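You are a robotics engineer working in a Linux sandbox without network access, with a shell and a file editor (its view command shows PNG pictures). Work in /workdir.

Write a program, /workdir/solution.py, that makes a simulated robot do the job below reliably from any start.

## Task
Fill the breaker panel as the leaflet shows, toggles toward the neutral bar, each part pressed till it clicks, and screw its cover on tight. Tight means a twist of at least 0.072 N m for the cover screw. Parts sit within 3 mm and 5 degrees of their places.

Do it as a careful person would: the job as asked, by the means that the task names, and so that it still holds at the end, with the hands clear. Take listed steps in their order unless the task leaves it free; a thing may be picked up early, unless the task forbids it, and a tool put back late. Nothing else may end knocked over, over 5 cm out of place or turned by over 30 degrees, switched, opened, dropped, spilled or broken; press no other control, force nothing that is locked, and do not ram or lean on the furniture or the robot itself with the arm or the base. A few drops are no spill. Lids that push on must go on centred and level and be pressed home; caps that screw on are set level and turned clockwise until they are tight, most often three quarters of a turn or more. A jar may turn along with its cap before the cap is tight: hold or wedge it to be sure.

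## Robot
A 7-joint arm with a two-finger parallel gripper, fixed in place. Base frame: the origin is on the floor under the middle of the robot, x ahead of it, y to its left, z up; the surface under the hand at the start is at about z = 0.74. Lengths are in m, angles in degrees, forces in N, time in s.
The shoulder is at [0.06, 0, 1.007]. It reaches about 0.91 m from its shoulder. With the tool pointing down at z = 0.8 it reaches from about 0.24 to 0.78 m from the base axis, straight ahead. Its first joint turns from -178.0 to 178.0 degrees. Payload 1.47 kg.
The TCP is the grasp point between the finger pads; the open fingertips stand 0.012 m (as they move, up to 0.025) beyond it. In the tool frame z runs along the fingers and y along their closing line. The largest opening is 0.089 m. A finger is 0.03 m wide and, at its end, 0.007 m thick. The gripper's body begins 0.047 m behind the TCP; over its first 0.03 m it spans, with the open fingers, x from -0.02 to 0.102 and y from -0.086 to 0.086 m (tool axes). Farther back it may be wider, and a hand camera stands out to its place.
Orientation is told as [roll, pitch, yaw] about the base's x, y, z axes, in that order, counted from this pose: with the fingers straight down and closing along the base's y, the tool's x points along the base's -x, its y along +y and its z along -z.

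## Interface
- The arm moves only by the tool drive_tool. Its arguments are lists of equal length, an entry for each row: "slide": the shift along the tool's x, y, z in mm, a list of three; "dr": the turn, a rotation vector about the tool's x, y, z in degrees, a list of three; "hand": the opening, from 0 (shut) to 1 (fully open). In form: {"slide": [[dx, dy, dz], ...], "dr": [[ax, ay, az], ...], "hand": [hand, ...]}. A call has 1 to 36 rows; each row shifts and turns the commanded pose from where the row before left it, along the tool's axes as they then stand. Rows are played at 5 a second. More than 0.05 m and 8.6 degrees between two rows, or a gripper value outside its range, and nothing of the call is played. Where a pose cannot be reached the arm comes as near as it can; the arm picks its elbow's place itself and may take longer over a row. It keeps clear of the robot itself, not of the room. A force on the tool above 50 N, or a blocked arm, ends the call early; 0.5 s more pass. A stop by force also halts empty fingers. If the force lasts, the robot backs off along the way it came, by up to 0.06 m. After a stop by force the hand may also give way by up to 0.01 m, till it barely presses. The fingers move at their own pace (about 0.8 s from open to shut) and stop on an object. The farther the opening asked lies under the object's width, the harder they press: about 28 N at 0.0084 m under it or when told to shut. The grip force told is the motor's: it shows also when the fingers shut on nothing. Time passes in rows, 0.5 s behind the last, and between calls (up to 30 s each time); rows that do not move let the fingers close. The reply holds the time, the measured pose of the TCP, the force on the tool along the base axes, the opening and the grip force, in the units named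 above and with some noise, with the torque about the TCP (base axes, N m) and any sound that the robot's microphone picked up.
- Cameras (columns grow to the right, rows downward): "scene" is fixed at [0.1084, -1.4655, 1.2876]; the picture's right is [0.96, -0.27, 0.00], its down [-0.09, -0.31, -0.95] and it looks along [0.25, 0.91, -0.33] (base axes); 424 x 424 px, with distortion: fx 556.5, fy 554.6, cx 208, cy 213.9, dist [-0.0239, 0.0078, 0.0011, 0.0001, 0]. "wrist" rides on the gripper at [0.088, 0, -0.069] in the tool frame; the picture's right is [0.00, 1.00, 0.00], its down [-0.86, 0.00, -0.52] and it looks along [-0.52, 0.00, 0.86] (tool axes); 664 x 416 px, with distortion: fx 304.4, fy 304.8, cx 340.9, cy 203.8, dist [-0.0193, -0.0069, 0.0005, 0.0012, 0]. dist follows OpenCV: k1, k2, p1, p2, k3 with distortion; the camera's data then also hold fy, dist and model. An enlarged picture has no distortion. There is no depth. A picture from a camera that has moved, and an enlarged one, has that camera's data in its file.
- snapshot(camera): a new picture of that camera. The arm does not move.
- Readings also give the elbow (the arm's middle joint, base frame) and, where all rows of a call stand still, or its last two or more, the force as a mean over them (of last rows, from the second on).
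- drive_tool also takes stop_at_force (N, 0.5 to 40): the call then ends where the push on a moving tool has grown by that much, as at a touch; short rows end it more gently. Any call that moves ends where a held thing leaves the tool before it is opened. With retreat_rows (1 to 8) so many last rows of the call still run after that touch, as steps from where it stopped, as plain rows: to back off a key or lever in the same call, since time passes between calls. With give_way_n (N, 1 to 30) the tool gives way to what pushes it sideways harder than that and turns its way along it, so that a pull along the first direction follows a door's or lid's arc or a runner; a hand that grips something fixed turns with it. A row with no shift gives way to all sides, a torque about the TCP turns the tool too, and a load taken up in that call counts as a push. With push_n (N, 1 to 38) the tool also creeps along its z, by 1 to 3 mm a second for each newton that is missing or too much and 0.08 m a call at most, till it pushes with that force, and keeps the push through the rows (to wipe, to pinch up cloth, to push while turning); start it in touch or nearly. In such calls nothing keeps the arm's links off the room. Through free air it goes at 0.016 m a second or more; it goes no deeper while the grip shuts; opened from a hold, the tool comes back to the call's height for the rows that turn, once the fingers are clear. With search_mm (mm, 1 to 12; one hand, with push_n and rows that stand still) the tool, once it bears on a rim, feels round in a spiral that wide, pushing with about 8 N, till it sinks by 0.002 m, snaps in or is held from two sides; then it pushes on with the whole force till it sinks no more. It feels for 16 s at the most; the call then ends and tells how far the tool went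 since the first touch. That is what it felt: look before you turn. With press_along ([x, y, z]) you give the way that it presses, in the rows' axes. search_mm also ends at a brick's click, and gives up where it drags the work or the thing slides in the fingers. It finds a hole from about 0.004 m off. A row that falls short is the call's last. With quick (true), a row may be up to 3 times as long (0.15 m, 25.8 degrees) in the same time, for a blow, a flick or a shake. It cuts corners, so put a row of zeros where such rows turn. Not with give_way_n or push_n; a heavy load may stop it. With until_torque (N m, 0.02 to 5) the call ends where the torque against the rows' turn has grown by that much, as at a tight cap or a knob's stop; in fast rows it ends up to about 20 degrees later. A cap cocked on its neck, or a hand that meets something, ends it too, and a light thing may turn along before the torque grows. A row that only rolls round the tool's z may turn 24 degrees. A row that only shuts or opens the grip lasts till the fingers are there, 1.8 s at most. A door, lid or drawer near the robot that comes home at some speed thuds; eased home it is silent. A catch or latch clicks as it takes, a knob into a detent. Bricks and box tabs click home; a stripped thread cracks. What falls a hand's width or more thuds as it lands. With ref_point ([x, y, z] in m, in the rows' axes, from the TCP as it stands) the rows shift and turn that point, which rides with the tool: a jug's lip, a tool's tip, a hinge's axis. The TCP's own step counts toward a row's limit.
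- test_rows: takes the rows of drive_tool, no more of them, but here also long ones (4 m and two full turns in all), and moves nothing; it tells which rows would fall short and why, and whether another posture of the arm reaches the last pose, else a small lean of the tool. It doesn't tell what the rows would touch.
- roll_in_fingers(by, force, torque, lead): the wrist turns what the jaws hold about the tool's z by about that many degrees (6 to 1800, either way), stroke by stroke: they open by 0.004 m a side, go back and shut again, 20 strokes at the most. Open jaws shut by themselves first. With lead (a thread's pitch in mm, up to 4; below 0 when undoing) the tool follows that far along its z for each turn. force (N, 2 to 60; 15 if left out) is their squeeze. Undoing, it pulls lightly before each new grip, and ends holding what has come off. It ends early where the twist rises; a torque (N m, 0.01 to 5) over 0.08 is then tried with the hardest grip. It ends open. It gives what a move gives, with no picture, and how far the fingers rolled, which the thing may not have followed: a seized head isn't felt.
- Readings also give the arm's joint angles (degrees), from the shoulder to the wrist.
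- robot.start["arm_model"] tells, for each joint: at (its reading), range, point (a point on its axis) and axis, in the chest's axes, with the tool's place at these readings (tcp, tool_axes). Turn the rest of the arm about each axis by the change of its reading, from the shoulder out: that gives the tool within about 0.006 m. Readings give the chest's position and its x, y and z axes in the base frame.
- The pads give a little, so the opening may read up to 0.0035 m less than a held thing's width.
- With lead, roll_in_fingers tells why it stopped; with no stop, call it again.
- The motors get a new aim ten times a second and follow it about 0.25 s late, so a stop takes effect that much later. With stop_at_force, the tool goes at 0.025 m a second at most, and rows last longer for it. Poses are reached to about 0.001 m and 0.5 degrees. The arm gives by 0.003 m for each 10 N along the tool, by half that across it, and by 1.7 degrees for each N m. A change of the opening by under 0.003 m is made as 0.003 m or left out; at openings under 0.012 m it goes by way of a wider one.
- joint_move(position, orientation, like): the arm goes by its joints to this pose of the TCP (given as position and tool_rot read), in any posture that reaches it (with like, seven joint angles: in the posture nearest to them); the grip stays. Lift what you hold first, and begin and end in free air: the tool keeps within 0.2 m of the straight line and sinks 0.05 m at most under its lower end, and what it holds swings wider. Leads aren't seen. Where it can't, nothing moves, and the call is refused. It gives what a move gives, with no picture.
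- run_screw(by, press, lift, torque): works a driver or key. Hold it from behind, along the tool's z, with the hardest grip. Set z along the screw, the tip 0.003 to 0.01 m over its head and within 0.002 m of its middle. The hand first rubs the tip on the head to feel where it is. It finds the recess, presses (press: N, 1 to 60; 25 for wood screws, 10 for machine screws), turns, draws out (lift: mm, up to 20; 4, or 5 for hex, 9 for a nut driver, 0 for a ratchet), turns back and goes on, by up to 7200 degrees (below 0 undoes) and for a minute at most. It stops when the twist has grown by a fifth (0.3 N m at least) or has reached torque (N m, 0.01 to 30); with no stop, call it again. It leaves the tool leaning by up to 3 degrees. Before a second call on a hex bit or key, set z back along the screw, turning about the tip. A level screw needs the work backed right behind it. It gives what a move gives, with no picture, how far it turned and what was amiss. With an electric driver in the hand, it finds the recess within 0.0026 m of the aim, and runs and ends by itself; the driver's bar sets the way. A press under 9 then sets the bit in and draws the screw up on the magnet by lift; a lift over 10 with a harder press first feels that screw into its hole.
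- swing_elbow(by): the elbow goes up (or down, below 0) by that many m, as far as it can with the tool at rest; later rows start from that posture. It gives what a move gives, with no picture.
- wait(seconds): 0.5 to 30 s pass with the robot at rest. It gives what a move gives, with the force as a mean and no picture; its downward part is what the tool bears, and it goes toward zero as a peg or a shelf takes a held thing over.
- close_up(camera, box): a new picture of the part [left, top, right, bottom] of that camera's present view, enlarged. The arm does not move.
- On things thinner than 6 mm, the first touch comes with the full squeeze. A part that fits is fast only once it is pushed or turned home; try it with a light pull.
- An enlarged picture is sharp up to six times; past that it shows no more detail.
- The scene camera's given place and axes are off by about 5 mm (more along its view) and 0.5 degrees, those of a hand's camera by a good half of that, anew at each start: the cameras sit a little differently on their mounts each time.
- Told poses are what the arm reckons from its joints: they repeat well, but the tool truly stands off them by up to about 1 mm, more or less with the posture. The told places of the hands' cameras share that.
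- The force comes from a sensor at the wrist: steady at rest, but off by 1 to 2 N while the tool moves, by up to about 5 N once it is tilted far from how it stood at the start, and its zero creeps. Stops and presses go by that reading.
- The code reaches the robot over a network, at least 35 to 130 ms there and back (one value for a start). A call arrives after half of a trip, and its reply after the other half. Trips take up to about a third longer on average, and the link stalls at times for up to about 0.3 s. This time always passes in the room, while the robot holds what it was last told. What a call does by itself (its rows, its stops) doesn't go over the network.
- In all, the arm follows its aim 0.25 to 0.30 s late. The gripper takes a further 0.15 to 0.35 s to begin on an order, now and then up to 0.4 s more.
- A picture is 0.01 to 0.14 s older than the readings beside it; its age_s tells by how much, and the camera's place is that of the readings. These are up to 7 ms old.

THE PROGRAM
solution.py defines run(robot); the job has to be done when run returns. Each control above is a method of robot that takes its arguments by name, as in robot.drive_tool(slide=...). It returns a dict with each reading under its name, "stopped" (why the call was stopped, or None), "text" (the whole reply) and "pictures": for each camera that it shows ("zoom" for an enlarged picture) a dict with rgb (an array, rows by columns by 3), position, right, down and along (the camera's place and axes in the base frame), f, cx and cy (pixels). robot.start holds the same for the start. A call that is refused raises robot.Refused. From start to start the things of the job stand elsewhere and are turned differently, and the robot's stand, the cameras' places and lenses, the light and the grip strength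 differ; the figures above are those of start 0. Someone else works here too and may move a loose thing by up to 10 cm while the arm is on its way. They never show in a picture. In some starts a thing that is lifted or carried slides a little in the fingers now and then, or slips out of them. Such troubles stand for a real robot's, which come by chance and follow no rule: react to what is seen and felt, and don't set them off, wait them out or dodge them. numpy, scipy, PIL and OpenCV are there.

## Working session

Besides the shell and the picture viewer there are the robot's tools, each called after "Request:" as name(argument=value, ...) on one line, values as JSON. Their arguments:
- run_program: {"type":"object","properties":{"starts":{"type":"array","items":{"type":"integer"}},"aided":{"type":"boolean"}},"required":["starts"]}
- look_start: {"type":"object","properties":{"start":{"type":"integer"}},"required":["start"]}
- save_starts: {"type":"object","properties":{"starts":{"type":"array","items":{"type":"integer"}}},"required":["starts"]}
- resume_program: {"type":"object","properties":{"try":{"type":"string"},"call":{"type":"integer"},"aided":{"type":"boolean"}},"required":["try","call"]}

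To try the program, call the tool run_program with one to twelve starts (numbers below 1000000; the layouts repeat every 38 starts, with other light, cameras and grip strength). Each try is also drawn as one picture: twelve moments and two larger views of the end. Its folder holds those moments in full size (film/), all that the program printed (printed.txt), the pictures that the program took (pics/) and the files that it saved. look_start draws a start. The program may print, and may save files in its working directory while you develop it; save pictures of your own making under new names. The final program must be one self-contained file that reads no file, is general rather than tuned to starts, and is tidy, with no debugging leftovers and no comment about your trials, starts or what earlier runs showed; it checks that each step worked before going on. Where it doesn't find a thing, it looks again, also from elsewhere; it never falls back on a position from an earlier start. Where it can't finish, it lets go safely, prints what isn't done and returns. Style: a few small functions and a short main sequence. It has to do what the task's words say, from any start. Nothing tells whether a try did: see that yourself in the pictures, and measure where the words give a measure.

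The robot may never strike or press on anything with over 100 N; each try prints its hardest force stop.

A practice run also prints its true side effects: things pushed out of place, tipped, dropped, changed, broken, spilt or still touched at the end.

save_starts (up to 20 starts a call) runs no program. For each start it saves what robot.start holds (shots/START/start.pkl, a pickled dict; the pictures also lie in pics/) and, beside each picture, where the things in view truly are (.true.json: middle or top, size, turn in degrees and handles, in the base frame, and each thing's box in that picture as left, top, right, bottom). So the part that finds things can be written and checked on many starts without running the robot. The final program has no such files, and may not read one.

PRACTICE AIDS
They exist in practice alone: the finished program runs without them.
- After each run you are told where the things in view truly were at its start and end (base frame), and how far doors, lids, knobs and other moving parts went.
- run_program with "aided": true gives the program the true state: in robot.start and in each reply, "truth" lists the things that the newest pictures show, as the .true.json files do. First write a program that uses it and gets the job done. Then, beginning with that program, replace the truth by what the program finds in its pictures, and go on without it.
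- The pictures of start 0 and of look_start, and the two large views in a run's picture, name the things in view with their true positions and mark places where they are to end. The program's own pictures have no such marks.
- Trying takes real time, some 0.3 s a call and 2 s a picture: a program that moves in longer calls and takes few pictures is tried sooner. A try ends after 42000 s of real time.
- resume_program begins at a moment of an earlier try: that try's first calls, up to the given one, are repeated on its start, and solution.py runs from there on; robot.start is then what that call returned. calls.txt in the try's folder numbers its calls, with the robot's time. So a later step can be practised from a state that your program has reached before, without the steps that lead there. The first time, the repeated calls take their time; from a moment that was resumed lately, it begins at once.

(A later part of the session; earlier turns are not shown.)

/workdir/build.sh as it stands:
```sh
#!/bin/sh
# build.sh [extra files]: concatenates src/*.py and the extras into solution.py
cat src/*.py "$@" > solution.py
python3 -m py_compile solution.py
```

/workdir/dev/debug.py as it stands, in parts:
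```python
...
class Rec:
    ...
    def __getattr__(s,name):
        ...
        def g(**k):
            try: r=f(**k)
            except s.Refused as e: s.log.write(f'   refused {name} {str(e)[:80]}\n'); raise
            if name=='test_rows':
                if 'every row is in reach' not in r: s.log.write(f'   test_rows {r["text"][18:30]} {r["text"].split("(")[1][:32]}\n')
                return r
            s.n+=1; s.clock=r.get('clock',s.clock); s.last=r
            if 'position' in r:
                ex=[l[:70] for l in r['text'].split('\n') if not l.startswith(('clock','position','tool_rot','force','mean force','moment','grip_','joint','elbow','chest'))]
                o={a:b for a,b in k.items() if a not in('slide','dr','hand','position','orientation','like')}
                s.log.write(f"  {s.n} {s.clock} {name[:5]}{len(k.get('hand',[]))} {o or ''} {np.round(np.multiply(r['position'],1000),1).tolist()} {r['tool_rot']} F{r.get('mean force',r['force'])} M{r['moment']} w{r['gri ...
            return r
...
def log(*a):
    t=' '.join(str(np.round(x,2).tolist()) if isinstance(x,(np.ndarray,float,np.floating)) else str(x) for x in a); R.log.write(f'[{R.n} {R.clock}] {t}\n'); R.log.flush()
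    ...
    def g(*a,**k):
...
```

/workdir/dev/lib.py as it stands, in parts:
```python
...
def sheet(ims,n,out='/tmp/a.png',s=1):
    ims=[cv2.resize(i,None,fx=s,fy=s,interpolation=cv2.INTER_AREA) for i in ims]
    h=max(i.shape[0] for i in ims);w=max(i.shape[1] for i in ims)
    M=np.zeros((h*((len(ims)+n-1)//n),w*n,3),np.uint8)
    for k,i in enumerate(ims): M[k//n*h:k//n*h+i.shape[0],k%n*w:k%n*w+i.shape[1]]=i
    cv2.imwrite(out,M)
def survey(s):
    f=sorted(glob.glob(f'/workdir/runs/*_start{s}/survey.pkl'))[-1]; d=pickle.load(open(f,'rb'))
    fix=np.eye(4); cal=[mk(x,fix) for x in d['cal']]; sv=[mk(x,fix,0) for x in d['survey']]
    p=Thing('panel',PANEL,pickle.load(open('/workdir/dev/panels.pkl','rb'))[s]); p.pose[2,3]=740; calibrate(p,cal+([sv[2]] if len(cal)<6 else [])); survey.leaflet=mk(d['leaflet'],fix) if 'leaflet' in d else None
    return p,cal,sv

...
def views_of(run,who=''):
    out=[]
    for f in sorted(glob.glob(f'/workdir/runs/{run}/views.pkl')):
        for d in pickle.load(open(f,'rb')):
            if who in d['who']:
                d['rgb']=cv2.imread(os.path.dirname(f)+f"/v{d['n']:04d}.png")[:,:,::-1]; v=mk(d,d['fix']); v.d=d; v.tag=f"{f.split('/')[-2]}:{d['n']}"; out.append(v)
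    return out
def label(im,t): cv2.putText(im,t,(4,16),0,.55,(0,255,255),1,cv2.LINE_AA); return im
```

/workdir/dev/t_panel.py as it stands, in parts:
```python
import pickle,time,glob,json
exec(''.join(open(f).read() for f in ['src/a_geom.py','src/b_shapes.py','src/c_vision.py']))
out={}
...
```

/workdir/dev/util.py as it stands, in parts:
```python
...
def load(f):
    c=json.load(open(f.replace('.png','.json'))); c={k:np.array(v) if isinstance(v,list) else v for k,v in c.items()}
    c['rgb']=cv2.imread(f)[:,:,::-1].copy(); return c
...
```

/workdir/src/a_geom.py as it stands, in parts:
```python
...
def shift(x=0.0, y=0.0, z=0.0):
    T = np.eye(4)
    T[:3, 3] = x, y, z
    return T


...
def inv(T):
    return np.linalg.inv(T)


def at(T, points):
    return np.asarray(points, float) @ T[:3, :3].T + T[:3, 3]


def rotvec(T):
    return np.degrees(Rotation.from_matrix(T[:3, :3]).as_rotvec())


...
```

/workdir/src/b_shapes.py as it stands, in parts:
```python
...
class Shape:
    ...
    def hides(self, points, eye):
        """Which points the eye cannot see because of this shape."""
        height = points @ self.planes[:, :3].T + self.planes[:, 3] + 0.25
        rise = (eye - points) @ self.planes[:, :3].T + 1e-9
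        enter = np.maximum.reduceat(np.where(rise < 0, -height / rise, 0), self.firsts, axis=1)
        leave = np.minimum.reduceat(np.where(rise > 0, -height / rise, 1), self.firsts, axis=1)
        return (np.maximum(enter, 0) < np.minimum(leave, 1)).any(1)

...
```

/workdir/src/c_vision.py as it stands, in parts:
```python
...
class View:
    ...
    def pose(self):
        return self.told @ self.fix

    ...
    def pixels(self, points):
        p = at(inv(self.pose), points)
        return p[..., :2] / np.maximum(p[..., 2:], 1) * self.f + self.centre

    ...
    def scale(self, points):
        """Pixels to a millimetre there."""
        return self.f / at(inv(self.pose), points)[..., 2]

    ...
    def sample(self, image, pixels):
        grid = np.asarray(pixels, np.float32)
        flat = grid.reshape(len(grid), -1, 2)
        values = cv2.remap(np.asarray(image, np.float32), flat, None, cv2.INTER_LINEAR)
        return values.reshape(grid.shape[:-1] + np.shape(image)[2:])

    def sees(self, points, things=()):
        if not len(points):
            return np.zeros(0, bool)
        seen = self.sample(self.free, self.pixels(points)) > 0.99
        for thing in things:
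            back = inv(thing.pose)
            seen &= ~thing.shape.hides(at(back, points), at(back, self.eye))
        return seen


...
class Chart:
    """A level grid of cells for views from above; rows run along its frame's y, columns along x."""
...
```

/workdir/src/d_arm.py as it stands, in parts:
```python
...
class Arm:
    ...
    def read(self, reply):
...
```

View /tmp/b.png

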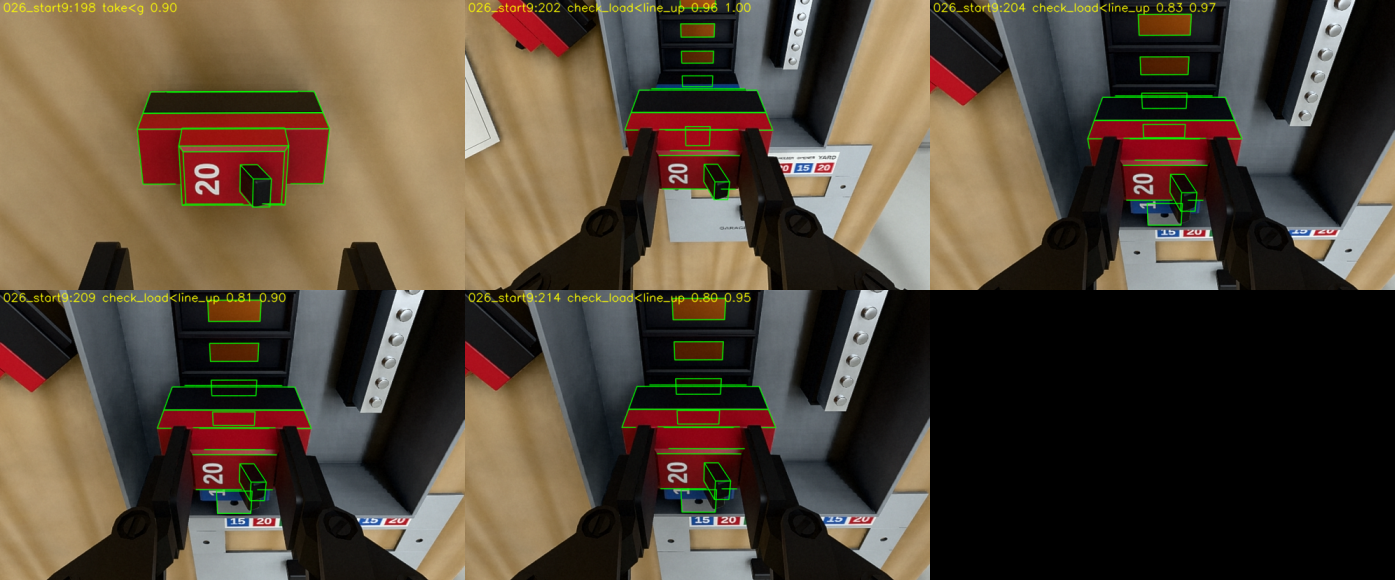

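```bash
cd /workdir; python3 - <<'EOF'
import re,glob
for f in sorted(glob.glob('runs/026*/log.txt')):
    out=[];n=0;F=0;last=None
    for l in open(f):
        if 'fit line_up' in l: n+=1
        m=re.search(r'drive1 .*F\[([^]]*)\]',l)
        if m and 'snap' in l: out.append(f'{n-1}:{F:.0f}'); n=0
        if m: F=float(m.group(1).split(',')[2])
        if 'CHECKPOINT cover' in l: out.append(f'cover{n-1}')
    print(f,out)
EOF
grep -A14 "fit check_load cover" runs/026_start9/log.txt | cut -c1-180 | head -16
```

```text
runs/026_start13/log.txt ['1:14', '1:4', '1:24', '1:24', '1:18', '1:18', '1:16']
runs/026_start15/log.txt ['1:13', '1:25', '3:20', '2:4', '1:5', '1:18', '3:20', '1:3', 'cover1']
runs/026_start16/log.txt ['1:14', '1:12', '1:13', '2:17', '1:6', '2:4', '1:17', '1:18', 'cover1']
runs/026_start17/log.txt ['1:22', '1:13', '2:20', '1:20', '1:12', '1:23', '1:18', '1:11', 'cover1']
runs/026_start18/log.txt ['1:17', '1:16', '1:17', '1:22', '1:22', '1:22', '1:5', '1:28', 'cover1']
runs/026_start9/log.txt ['1:12', '3:26', '5:14', '1:6', '2:13', '1:13', '2:14', '1:15', 'cover1']
[449 962.3] fit check_load cover q 0.96 [-1.0, 1.1, 1.0, -0.0, -0.2, -0.0]
[449 962.3] fit line_up panel q 0.76 [-0.2, 0.1, 0.0, 0.0, 0.0, 0.0]
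  450 965.6 drive7 {'stop_at_force': 5} [497.4, -28.5, 847.8] [-0.1, 0.0, -90.3] F[-0.5, -0.4, -3.0] M[0.05, -0.05, -0.01] w11.9 
[451 965.6] fit check_load cover q 0.98 [0.0, 0.3, -0.2, -0.0, 0.0, -0.0]
[451 965.6] fit line_up panel q 0.84 [0.1, -0.1, 0.0, 0.0, 0.0, -0.1]
  452 968.2 drive2  [497.4, -28.6, 845.8] [-0.1, 0.0, -90.3] F[-0.5, -0.3, -3.2] M[0.03, -0.06, -0.01] w11.9 
  453 972.4 drive17 {'stop_at_force': 8} [497.1, -28.0, 826.3] [0.0, 0.1, -90.3] F[-0.4, -0.2, -3.0] M[0.03, -0.08, -0.02] w11.9 ['stopped in row 17: the force on the tool changed 
  454 973.6 drive2  [497.3, -28.0, 826.4] [0.0, 0.1, -90.3] F[-0.64, -0.16, -0.22] M[0.02, -0.1, -0.01] w17.5 
  455 975.4 drive6  [496.9, -28.7, 901.3] [0.0, 0.1, -90.3] F[-0.5, -0.2, 0.4] M[0.01, -0.08, -0.01] w17.5 
[455 975.4] CHECKPOINT cover
  456 976.8 joint0  [515.1, -88.4, 961.3] [-0.1, 18.0, -90.4] F[-0.8, -0.1, 0.5] M[-0.03, -0.12, -0.06] w17.5 
  458 978.5 joint0  [583.4, 46.6, 852.9] [-10.3, 15.1, -47.4] F[-0.3, -0.3, 0.3] M[0.02, -0.08, -0.04] w17.5 
  460 980.7 joint0  [568.3, -173.5, 860.5] [0.0, 8.2, -47.2] F[-0.5, -0.3, 0.3] M[0.02, -0.09, -0.03] w17.5 
```

View /tmp/a.png

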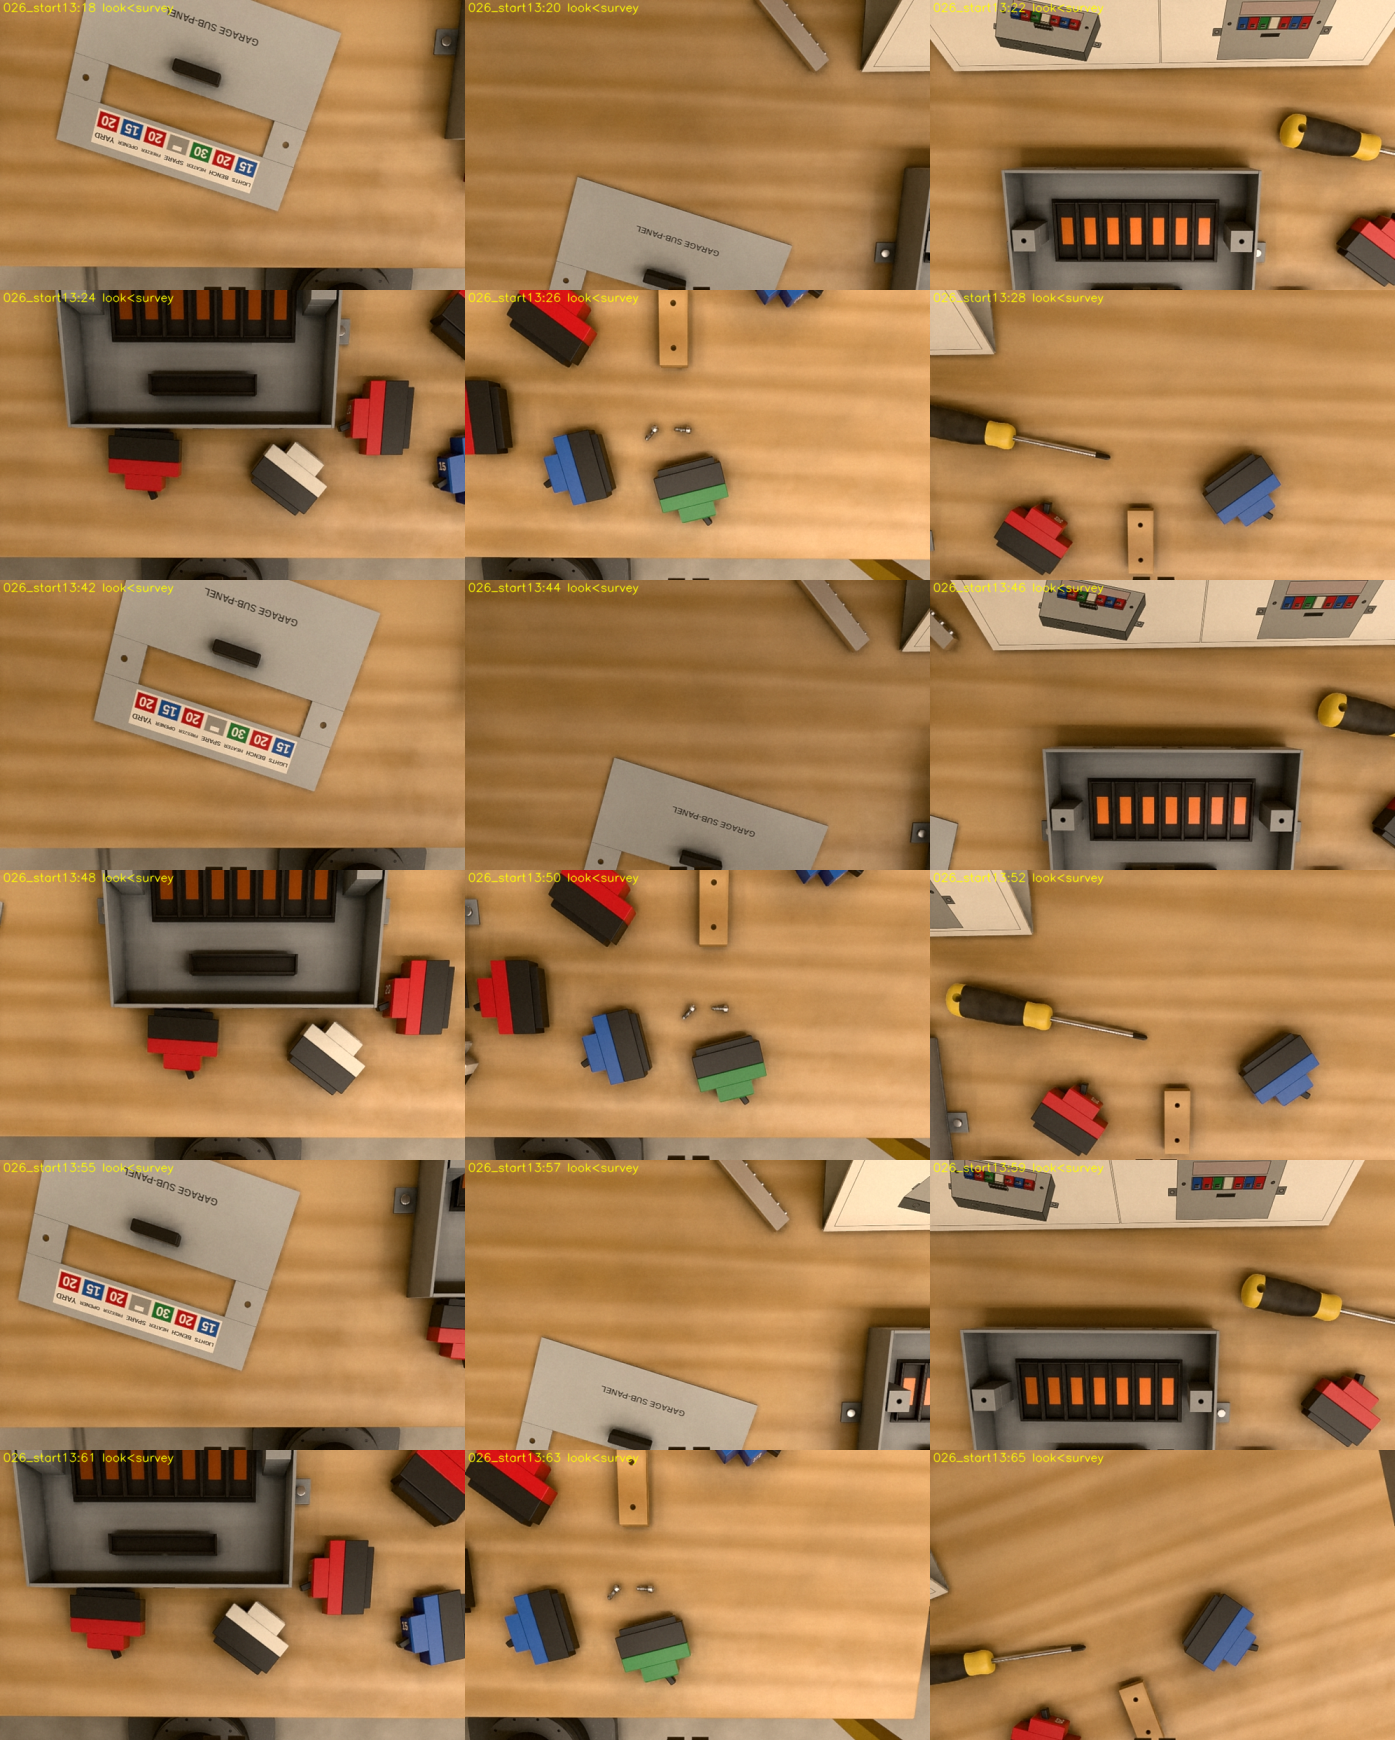

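```bash
cd /workdir; cat > dev/m3.py <<'EOF'
def run(robot):
    z=[[0,0,0]]
    def show(r): print(r['clock'],np.round(np.multiply(r['position'],1000),1),r['tool_rot'],r['force'],[l for l in r['text'].split('\n') if not l.startswith(('clock','position','tool_rot','force','mean force','moment','grip_','joint','elbow','chest'))])
    show(robot.start)
    show(robot.drive_tool(slide=z*2,dr=z*2,hand=[0]*2,push_n=10,search_mm=3))
    show(robot.drive_tool(slide=z*2,dr=z*2,hand=[0]*2))
    for i in range(5): show(robot.drive_tool(slide=[[0,0,4]],dr=z,hand=[0]))
EOF
./build.sh dev/m3.py; sed -n 205,208p runs/026_start9/calls.txt | cut -c1-150
```

```text
205 428.4 s drive_tool
206 429.8 s drive_tool
207 431.4 s drive_tool
208 433.1 s drive_tool
```

Request:
resume_program(try="026_start9", call=207)

```text
start 9: the program ran to its end; ended at 463 s after 7 calls; force stops 0; side effects: panel slot1 is still touched; picture: runs/027_start9/film.png
truly, at the start (base frame, m): panel cover middle [0.453, 0.23, 0.75], turned -179.0 degrees; fifteen amp breaker middle [0.624, -0.488, 0.752], turned 89.0 degrees; twenty amp breaker middle [0.347, 0.041, 0.752], turned 47.0 degrees; thirty amp breaker middle [0.401, -0.44, 0.752], turned 23.0 degrees; blank filler middle [0.493, -0.224, 0.77], turned -93.0 degrees; twenty amp breaker middle [0.334, -0.432, 0.752], turned 103.0 degrees; fifteen amp breaker middle [0.33, -0.081, 0.752], turned 108.0 degrees; twenty amp breaker middle [0.671, -0.021, 0.752], turned -144.0 degrees; neutral bar middle [0.656, 0.196, 0.746], turned -163.0 degrees; cover screw middle [0.659, -0.231, 0.744], turned -164.0 degrees; cover screw middle [0.352, -0.196, 0.743], turned -169.0 degrees
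truly, at the end (base frame, m): panel cover middle [0.453, 0.23, 0.75], turned -179.0 degrees; fifteen amp breaker middle [0.624, -0.488, 0.752], turned 89.0 degrees; twenty amp breaker middle [0.465, 0.48, 0.752], turned -120.0 degrees; thirty amp breaker middle [0.401, -0.44, 0.752], turned 23.0 degrees; blank filler middle [0.493, -0.224, 0.77], turned -93.0 degrees; twenty amp breaker middle [0.334, -0.432, 0.752], turned 103.0 degrees; fifteen amp breaker middle [0.535, 0.046, 0.782], turned -90.0 degrees; twenty amp breaker middle [0.671, -0.021, 0.752], turned -144.0 degrees; neutral bar middle [0.457, -0.03, 0.768], turned -90.0 degrees; cover screw middle [0.352, -0.196, 0.743], turned -169.0 degrees
431.9 [390.6 352.1 802.4] [0.3, 60.0, -119.8] [-0.2, -0.1, 0.7] []
457.4 [427.1 413.2 764.9] [0.3, 60.0, -119.8] [-0.2, -0.2, 0.1] ['the tool went since the first touch: [0.0029, 0.0036, 0.0001]']
458.4 [427.1 413.2 764.9] [0.3, 60.0, -119.8] [-0.2, -0.3, 0.0] []
459.2 [428.5 415.6 765. ] [0.4, 60.1, -119.7] [-1.3, -2.8, 5.3] []
460.1 [430.  418.2 764.9] [0.4, 60.2, -119.6] [-2.9, -5.8, 10.4] []
460.9 [431.2 420.9 764.8] [0.5, 60.3, -119.6] [-4.3, -7.7, 14.8] []
461.7 [432.8 423.5 764.9] [0.6, 60.4, -119.4] [-4.9, -9.4, 19.0] []
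462.6 [433.8 426.3 764.9] [0.7, 60.5, -119.3] [-7.3, -13.3, 24.5] []
```

```bash
cd /workdir; grep -n " 460.1 s" runs/026_start9/calls.txt; grep -c test_rows runs/026_start9/calls.txt; sed -i "s/^            if name=='test_rows':/            if name=='test_rows':\n                s.n+=1/" dev/debug.py; for s in 9 15 16 17 18; do echo $s $(grep "CHECKPOINT cover" runs/026_start$s/log.txt) $(grep " $(grep "CHECKPOINT cover" runs/026_start$s/log.txt | sed -E 's/\[[0-9]+ ([0-9.]+)\].*/\1/') s" runs/026_start$s/calls.txt); done
```

```text
220:220 460.1 s drive_tool
29
9 [455 975.4] CHECKPOINT cover 484 975.4 s drive_tool
15 [384 810.2] CHECKPOINT cover 405 810.2 s drive_tool
16 [468 987.5] CHECKPOINT cover 498 987.5 s drive_tool
17 [436 981.2] CHECKPOINT cover 469 981.2 s drive_tool
18 [352 773.5] CHECKPOINT cover 383 773.5 s drive_tool
```

Request:
resume_program(try="026_start9", call=220)

```text
start 9: the program ran to its end; ended at 475 s after 7 calls; force stops 0; side effects: panel slot1 is still touched; picture: runs/028_start9/film.png
truly, at the start (base frame, m): panel cover middle [0.453, 0.23, 0.75], turned -179.0 degrees; fifteen amp breaker middle [0.624, -0.488, 0.752], turned 89.0 degrees; twenty amp breaker middle [0.347, 0.041, 0.752], turned 47.0 degrees; thirty amp breaker middle [0.401, -0.44, 0.752], turned 23.0 degrees; blank filler middle [0.493, -0.224, 0.77], turned -93.0 degrees; twenty amp breaker middle [0.334, -0.432, 0.752], turned 103.0 degrees; fifteen amp breaker middle [0.33, -0.081, 0.752], turned 108.0 degrees; twenty amp breaker middle [0.671, -0.021, 0.752], turned -144.0 degrees; neutral bar middle [0.656, 0.196, 0.746], turned -163.0 degrees; cover screw middle [0.659, -0.231, 0.744], turned -164.0 degrees; cover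 screw middle [0.352, -0.196, 0.743], turned -169.0 degrees
truly, at the end (base frame, m): panel cover middle [0.453, 0.23, 0.75], turned -179.0 degrees; fifteen amp breaker middle [0.624, -0.488, 0.752], turned 89.0 degrees; twenty amp breaker middle [0.535, 0.018, 0.783], turned -90.0 degrees; thirty amp breaker middle [0.401, -0.44, 0.752], turned 23.0 degrees; blank filler middle [0.493, -0.224, 0.77], turned -93.0 degrees; twenty amp breaker middle [0.334, -0.432, 0.752], turned 103.0 degrees; fifteen amp breaker middle [0.535, 0.046, 0.782], turned -90.0 degrees; twenty amp breaker middle [0.671, -0.021, 0.752], turned -144.0 degrees; neutral bar middle [0.457, -0.03, 0.768], turned -90.0 degrees; cover screw middle [0.352, -0.196, 0.743], turned -169.0 degrees; cross screwdriver middle [0.596, -0.289, 0.755], turned -86.0 degrees; breaker panel leaflet middle [0.843, -0.093, 0.873], turned -94.0 degrees
459.9 [534.9  15.8 820.6] [0.0, -0.6, 89.9] [0.3, -0.2, 0.1] []
469.5 [533.8   9.6 817.4] [-0.5, -3.9, 89.8] [-0.3, -0.1, 1.8] ['the tool went since the first touch: [-0.0015, -0.0062, 0.0001]', 'stopped in row 2: it sank and bears again, or is held from two sides; the commanded pose is now the measured one']
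470.6 [533.8   9.6 817.4] [-0.5, -4.0, 89.8] [-0.1, 0.2, 2.1] []
471.4 [534.4   9.3 816.7] [-0.3, -4.0, 89.8] [-1.6, 0.1, 8.1] []
472.2 [534.8   9.3 816.5] [-0.1, -4.0, 89.8] [-3.3, -0.8, 13.8] []
473.1 [535.    9.2 816. ] [-0.2, -4.1, 89.9] [-6.9, -0.5, 21.4] []
473.9 [535.    9.3 815.9] [-0.3, -4.2, 89.9] [-9.8, -1.0, 29.7] []
474.7 [535.1   9.6 815.8] [-0.3, -4.2, 89.9] [-15.4, -1.5, 37.8] []
```

```bash
cd /workdir; python3 - <<'EOF'
exec(open('/workdir/dev/lib.py').read())
for s in (9,15,18):
    V=pickle.load(open(f'runs/026_start{s}/views.pkl','rb')); mount=pickle.load(open(f'runs/026_start{s}/ck_survey.pkl','rb'))['mount']
    for who in ('check_load','take'):
        D=np.array([np.r_[(T:=inv(d['hand'])@d['told']@inv(mount))[:3,3],rotvec(T)] for d in V if who in d['who']]); print(s,who,D.mean(0).round(2),D.std(0).round(2),abs(D).max(0).round(2))
print(V[40]['told'])
EOF
```

```text
9 check_load [ 0.48 -0.23  0.13  0.08  0.09 -0.  ] [0.24 0.3  0.29 0.06 0.05 0.04] [1.15 0.73 0.74 0.18 0.17 0.11]
9 take [ 0.51 -0.11  0.13  0.05  0.1  -0.03] [0.35 0.36 0.22 0.05 0.06 0.05] [1.09 0.93 0.55 0.13 0.25 0.12]
15 check_load [-0.22 -0.4  -0.18 -0.07 -0.    0.02] [0.28 0.37 0.2  0.04 0.05 0.04] [0.7  1.85 0.53 0.15 0.13 0.08]
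15 take [-0.06 -0.38 -0.05 -0.06 -0.01  0.03] [0.25 0.27 0.21 0.06 0.05 0.04] [0.52 0.85 0.34 0.17 0.1  0.12]
18 check_load [-0.04 -0.31 -0.08  0.06 -0.02 -0.02] [0.24 0.2  0.16 0.03 0.03 0.03] [0.66 0.73 0.55 0.14 0.1  0.08]
18 take [ 0.05 -0.13 -0.04  0.04 -0.03 -0.01] [0.27 0.25 0.22 0.03 0.04 0.05] [0.61 0.63 0.87 0.1  0.12 0.11]
[[-2.69079479e-03 -8.73965110e-01  4.85981220e-01  3.97800000e+02]
 [-9.99995735e-01  1.79992277e-03 -2.29991112e-03 -3.80400000e+02]
 [ 1.13531342e-03 -4.85985336e-01 -8.73966226e-01  9.53900000e+02]
 [ 0.00000000e+00  0.00000000e+00  0.00000000e+00  1.00000000e+00]]
```

```bash
cd /workdir; python3 - <<'EOF'
exec(open('/workdir/dev/lib.py').read())
V=[v for v in views_of('026*','look<run')]
A=[v for v in V if v.d['n']<50]; B=[v for v in V if v.d['n']>50]
print(len(A),len(B),A[0].f,A[0].size)
sheet([label(cv2.resize(v.rgb.astype(np.uint8)[60:356,150:514,::-1],None,fx=.65,fy=.65,interpolation=cv2.INTER_AREA),v.tag[4:]) for v in A],6,'/tmp/b.png')
sheet([label(v.rgb.astype(np.uint8)[:,:,::-1].copy(),v.tag[4:]) for v in B[:9]],3,s=.65)
EOF
```

```text
24 15 748.2 [664 415]
```

View /tmp/b.png

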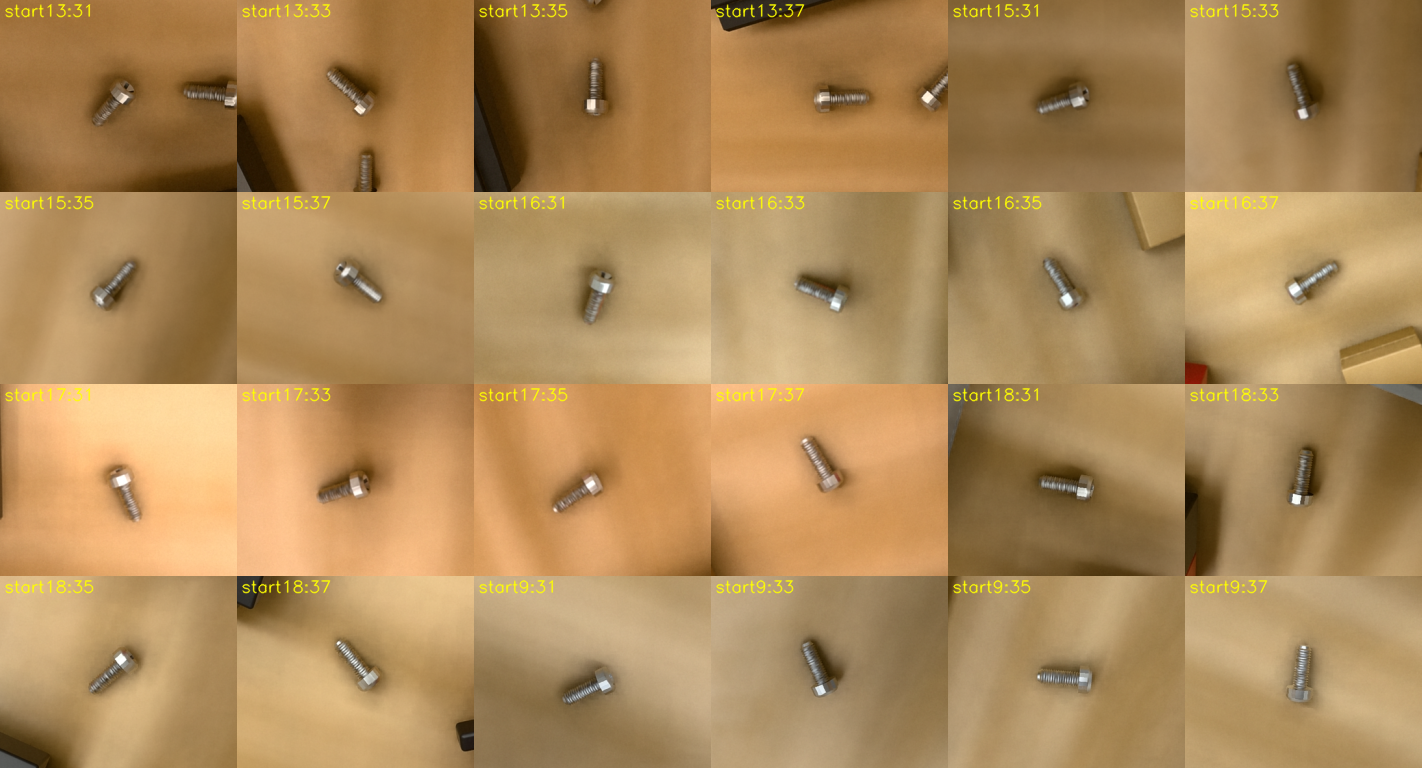

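View /tmp/a.png

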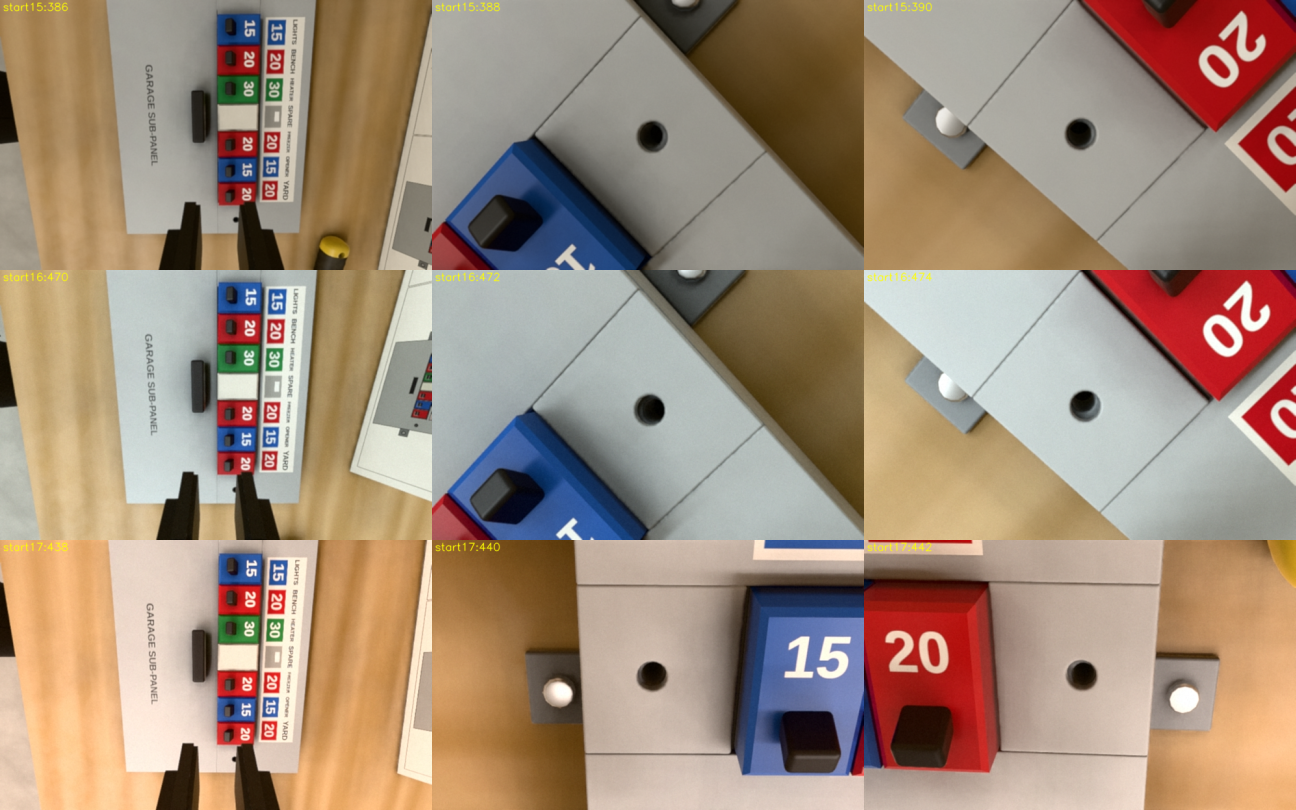

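```bash
cd /workdir; cat > dev/t_box.py <<'EOF'
exec(open('/workdir/dev/lib.py').read())
ims=[]
for s in (4,8,12,14):
    p,cal,sv=survey(s); xy={4:(43,-109),8:(-42,-5),12:(-97,-49),14:(12,-52)}[s]
    for v in (cal+[sv[2]])[:6]:
        c=v.pixels(at(p.pose,[*xy,8])); ims.append(label(cv2.resize(cv2.getRectSubPix(v.rgb,(70,70),tuple(map(float,c))).astype(np.uint8)[:,:,::-1],None,fx=3,fy=3,interpolation=cv2.INTER_CUBIC),f'{s} {v.sees(at(p.pose,[[*xy,9]]),[p])[0]} {v.scale(p.middle):.1f}'))
sheet(ims,6)
EOF
python3 dev/t_box.py
```

```text
(no output)
```

View /tmp/a.png

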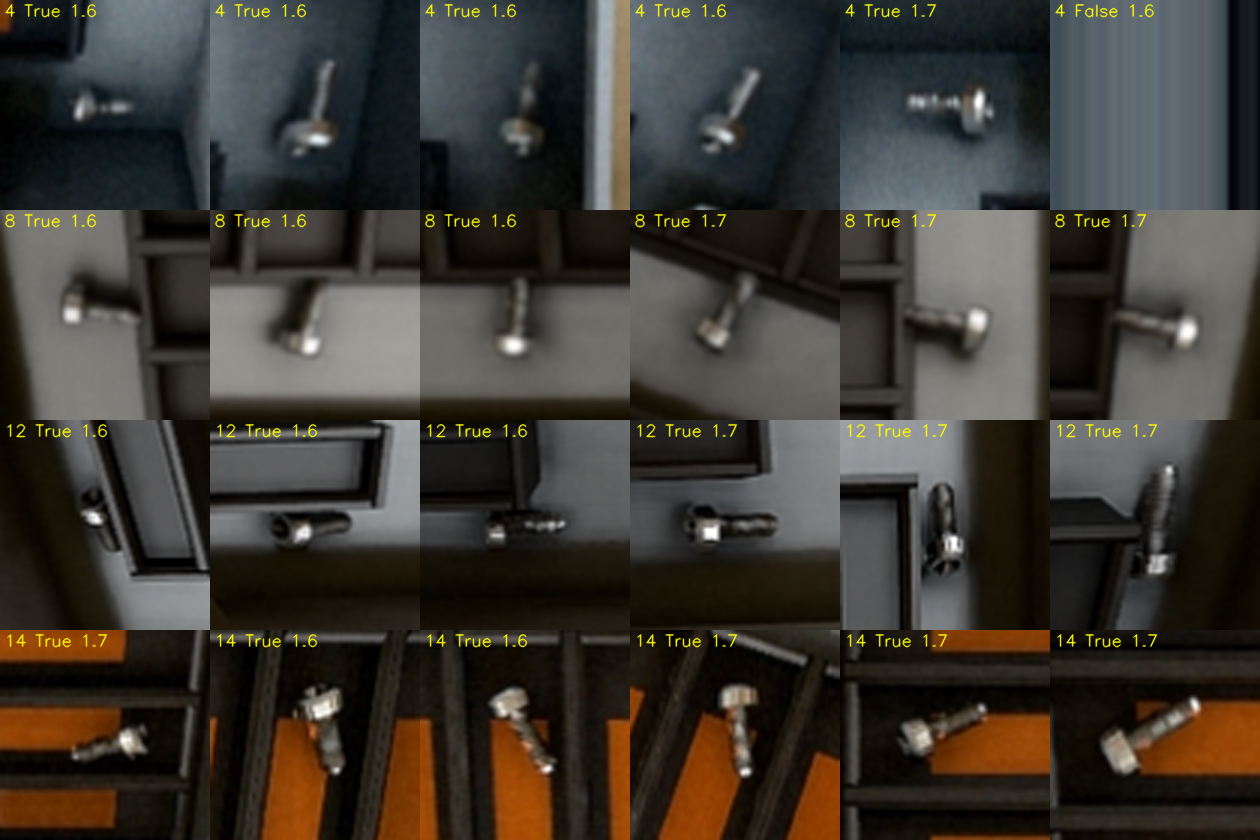

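```bash
cd /workdir; cat > dev/t_box.py <<'EOF'
exec(open('/workdir/dev/lib.py').read())
def glints(chart,views,things):
    total,count=np.zeros(chart.points.shape[:2]),np.zeros(chart.points.shape[:2])
    lines=[np.ones(size,np.uint8) for size in ((1,11),(11,1))]
    for view in views:
        image=view.sample(np.log(view.smooth[...,2]+60),view.pixels(chart.points))
        opened=np.maximum(*[cv2.morphologyEx(image,cv2.MORPH_OPEN,line) for line in lines])
        seen=view.sees(chart.points.reshape(-1,3),things).reshape(image.shape)
        total,count=total+seen*np.minimum(cv2.GaussianBlur(image-opened,(0,0),1.5),.25),count+seen
    return total/np.maximum(count,3)
ims=[]
for s in range(20):
    try: p,cal,sv=survey(s)
    except Exception as e: continue
    V=(cal+[sv[2]])[:6]; t=time.time()
    ch=Chart(p.pose@shift(z=12),(-116,67),(-121,122),1.0); g=glints(ch,V,[p])
    pk=(g==ndimage.maximum_filter(g,15)); o=np.argsort(-g[pk])[:3]
    print(s,[(round(a,2),*at(inv(p.pose),x)[:2].round().tolist()) for a,x in zip(g[pk][o],ch.points[pk][o])],round(time.time()-t,1))
    ims.append(label(cv2.cvtColor((np.clip(g/.2,0,1)*255).astype(np.uint8),cv2.COLOR_GRAY2BGR),str(s)))
sheet(ims,7)
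EOF
python3 dev/t_box.py
```

```text
Traceback (most recent call last):
  File "/workdir/dev/t_box.py", line 16, in <module>
    ch=Chart(p.pose@shift(z=12),(-116,67),(-121,122),1.0); g=glints(ch,V,[p])
                                                             ~~~~~~^^^^^^^^^^
  File "/workdir/dev/t_box.py", line 8, in glints
    seen=view.sees(chart.points.reshape(-1,3),things).reshape(image.shape)
         ~~~~~~~~~^^^^^^^^^^^^^^^^^^^^^^^^^^^^^^^^^^^
  File "<string>", line 388, in sees
  File "<string>", line 382, in sample
cv2.error: OpenCV(4.12.0) /io/opencv/modules/imgproc/src/imgwarp.cpp:1713: error: (-215:Assertion failed) dst.cols < SHRT_MAX && dst.rows < SHRT_MAX && src.cols < SHRT_MAX && src.rows < SHRT_MAX in function 'remap'
```

View /tmp/a.png

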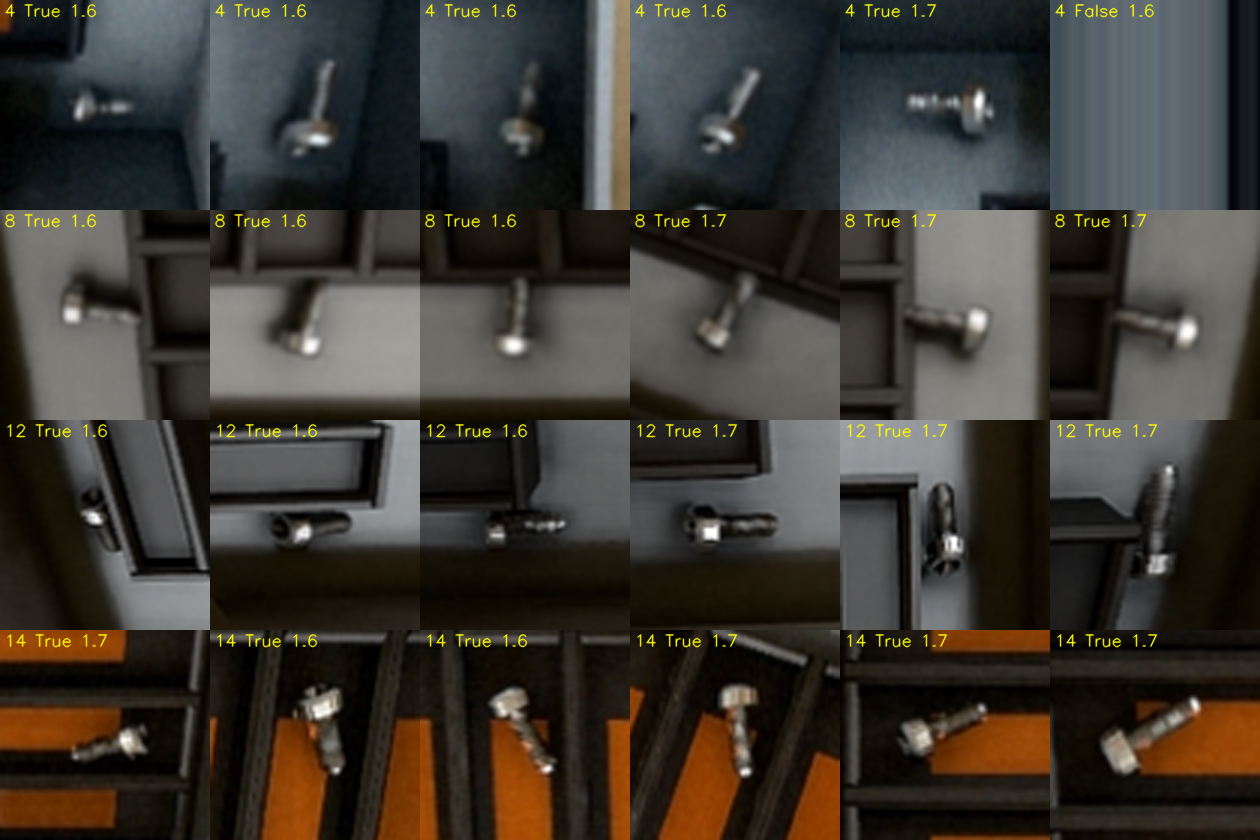

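```bash
cd /workdir; python3 - <<'EOF'
p='src/c_vision.py'; s=open(p).read()
s=s.replace("seen &= ~thing.shape.hides(at(back, points), at(back, self.eye))","seen &= ~thing.shape.hides(at(back, points).reshape(-1, 3), at(back, self.eye)).reshape(seen.shape)")
open(p,'w').write(s)
EOF
sed -i 's/view.sees(chart.points.reshape(-1,3),things).reshape(image.shape)/view.sees(chart.points,things)/' dev/t_box.py; python3 dev/t_box.py
```

```text
0 [(np.float64(0.06), 19.0, 25.0), (np.float64(0.05), -20.0, 50.0), (np.float64(0.05), 20.0, 50.0)] 1.0
1 [(np.float64(0.05), 20.0, 26.0), (np.float64(0.05), 20.0, 50.0), (np.float64(0.04), 20.0, 0.0)] 0.8
2 [(np.float64(0.05), 20.0, 51.0), (np.float64(0.05), 19.0, 26.0), (np.float64(0.05), 19.0, 1.0)] 0.8
3 [(np.float64(0.05), 19.0, 51.0), (np.float64(0.05), 20.0, -0.0), (np.float64(0.05), 20.0, 26.0)] 0.8
4 [(np.float64(0.25), 36.0, -108.0), (np.float64(0.25), 36.0, -107.0), (np.float64(0.25), 35.0, -108.0)] 0.8
5 [(np.float64(0.04), 19.0, 26.0), (np.float64(0.04), 20.0, 50.0), (np.float64(0.04), 19.0, 1.0)] 0.8
6 [(np.float64(0.05), 20.0, 50.0), (np.float64(0.05), 20.0, 25.0), (np.float64(0.05), -19.0, 50.0)] 0.8
7 [(np.float64(0.05), 19.0, 26.0), (np.float64(0.05), 20.0, 50.0), (np.float64(0.04), 20.0, -0.0)] 0.8
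8 [(np.float64(0.22), -48.0, -3.0), (np.float64(0.05), -37.0, -6.0), (np.float64(0.04), -21.0, 50.0)] 0.7
9 [(np.float64(0.04), -20.0, 50.0), (np.float64(0.04), 19.0, 26.0), (np.float64(0.04), -20.0, 26.0)] 0.9
10 [(np.float64(0.04), 20.0, 50.0), (np.float64(0.04), -19.0, 77.0), (np.float64(0.04), -19.0, 0.0)] 0.8
11 [(np.float64(0.05), 19.0, 26.0), (np.float64(0.05), 19.0, 1.0), (np.float64(0.05), -20.0, 51.0)] 0.8
12 [(np.float64(0.25), -98.0, -42.0), (np.float64(0.25), -98.0, -44.0), (np.float64(0.25), -97.0, -43.0)] 0.8
13 [(np.float64(0.04), -21.0, 26.0), (np.float64(0.04), 20.0, 50.0), (np.float64(0.04), -21.0, -24.0)] 0.9
14 [(np.float64(0.25), 14.0, -49.0), (np.float64(0.25), 15.0, -49.0), (np.float64(0.25), 16.0, -49.0)] 0.8
15 [(np.float64(0.04), -21.0, 26.0), (np.float64(0.04), -21.0, 1.0), (np.float64(0.04), -21.0, 50.0)] 0.7
16 [(np.float64(0.05), -21.0, 51.0), (np.float64(0.05), -21.0, 26.0), (np.float64(0.05), 19.0, 26.0)] 0.8
17 [(np.float64(0.05), 19.0, 1.0), (np.float64(0.05), 19.0, 50.0), (np.float64(0.05), -20.0, 26.0)] 0.8
18 [(np.float64(0.05), 19.0, 1.0), (np.float64(0.05), -20.0, 50.0), (np.float64(0.05), 19.0, 26.0)] 0.8
19 [(np.float64(0.05), -21.0, 50.0), (np.float64(0.05), -20.0, 25.0), (np.float64(0.05), -21.0, 75.0)] 0.8
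```

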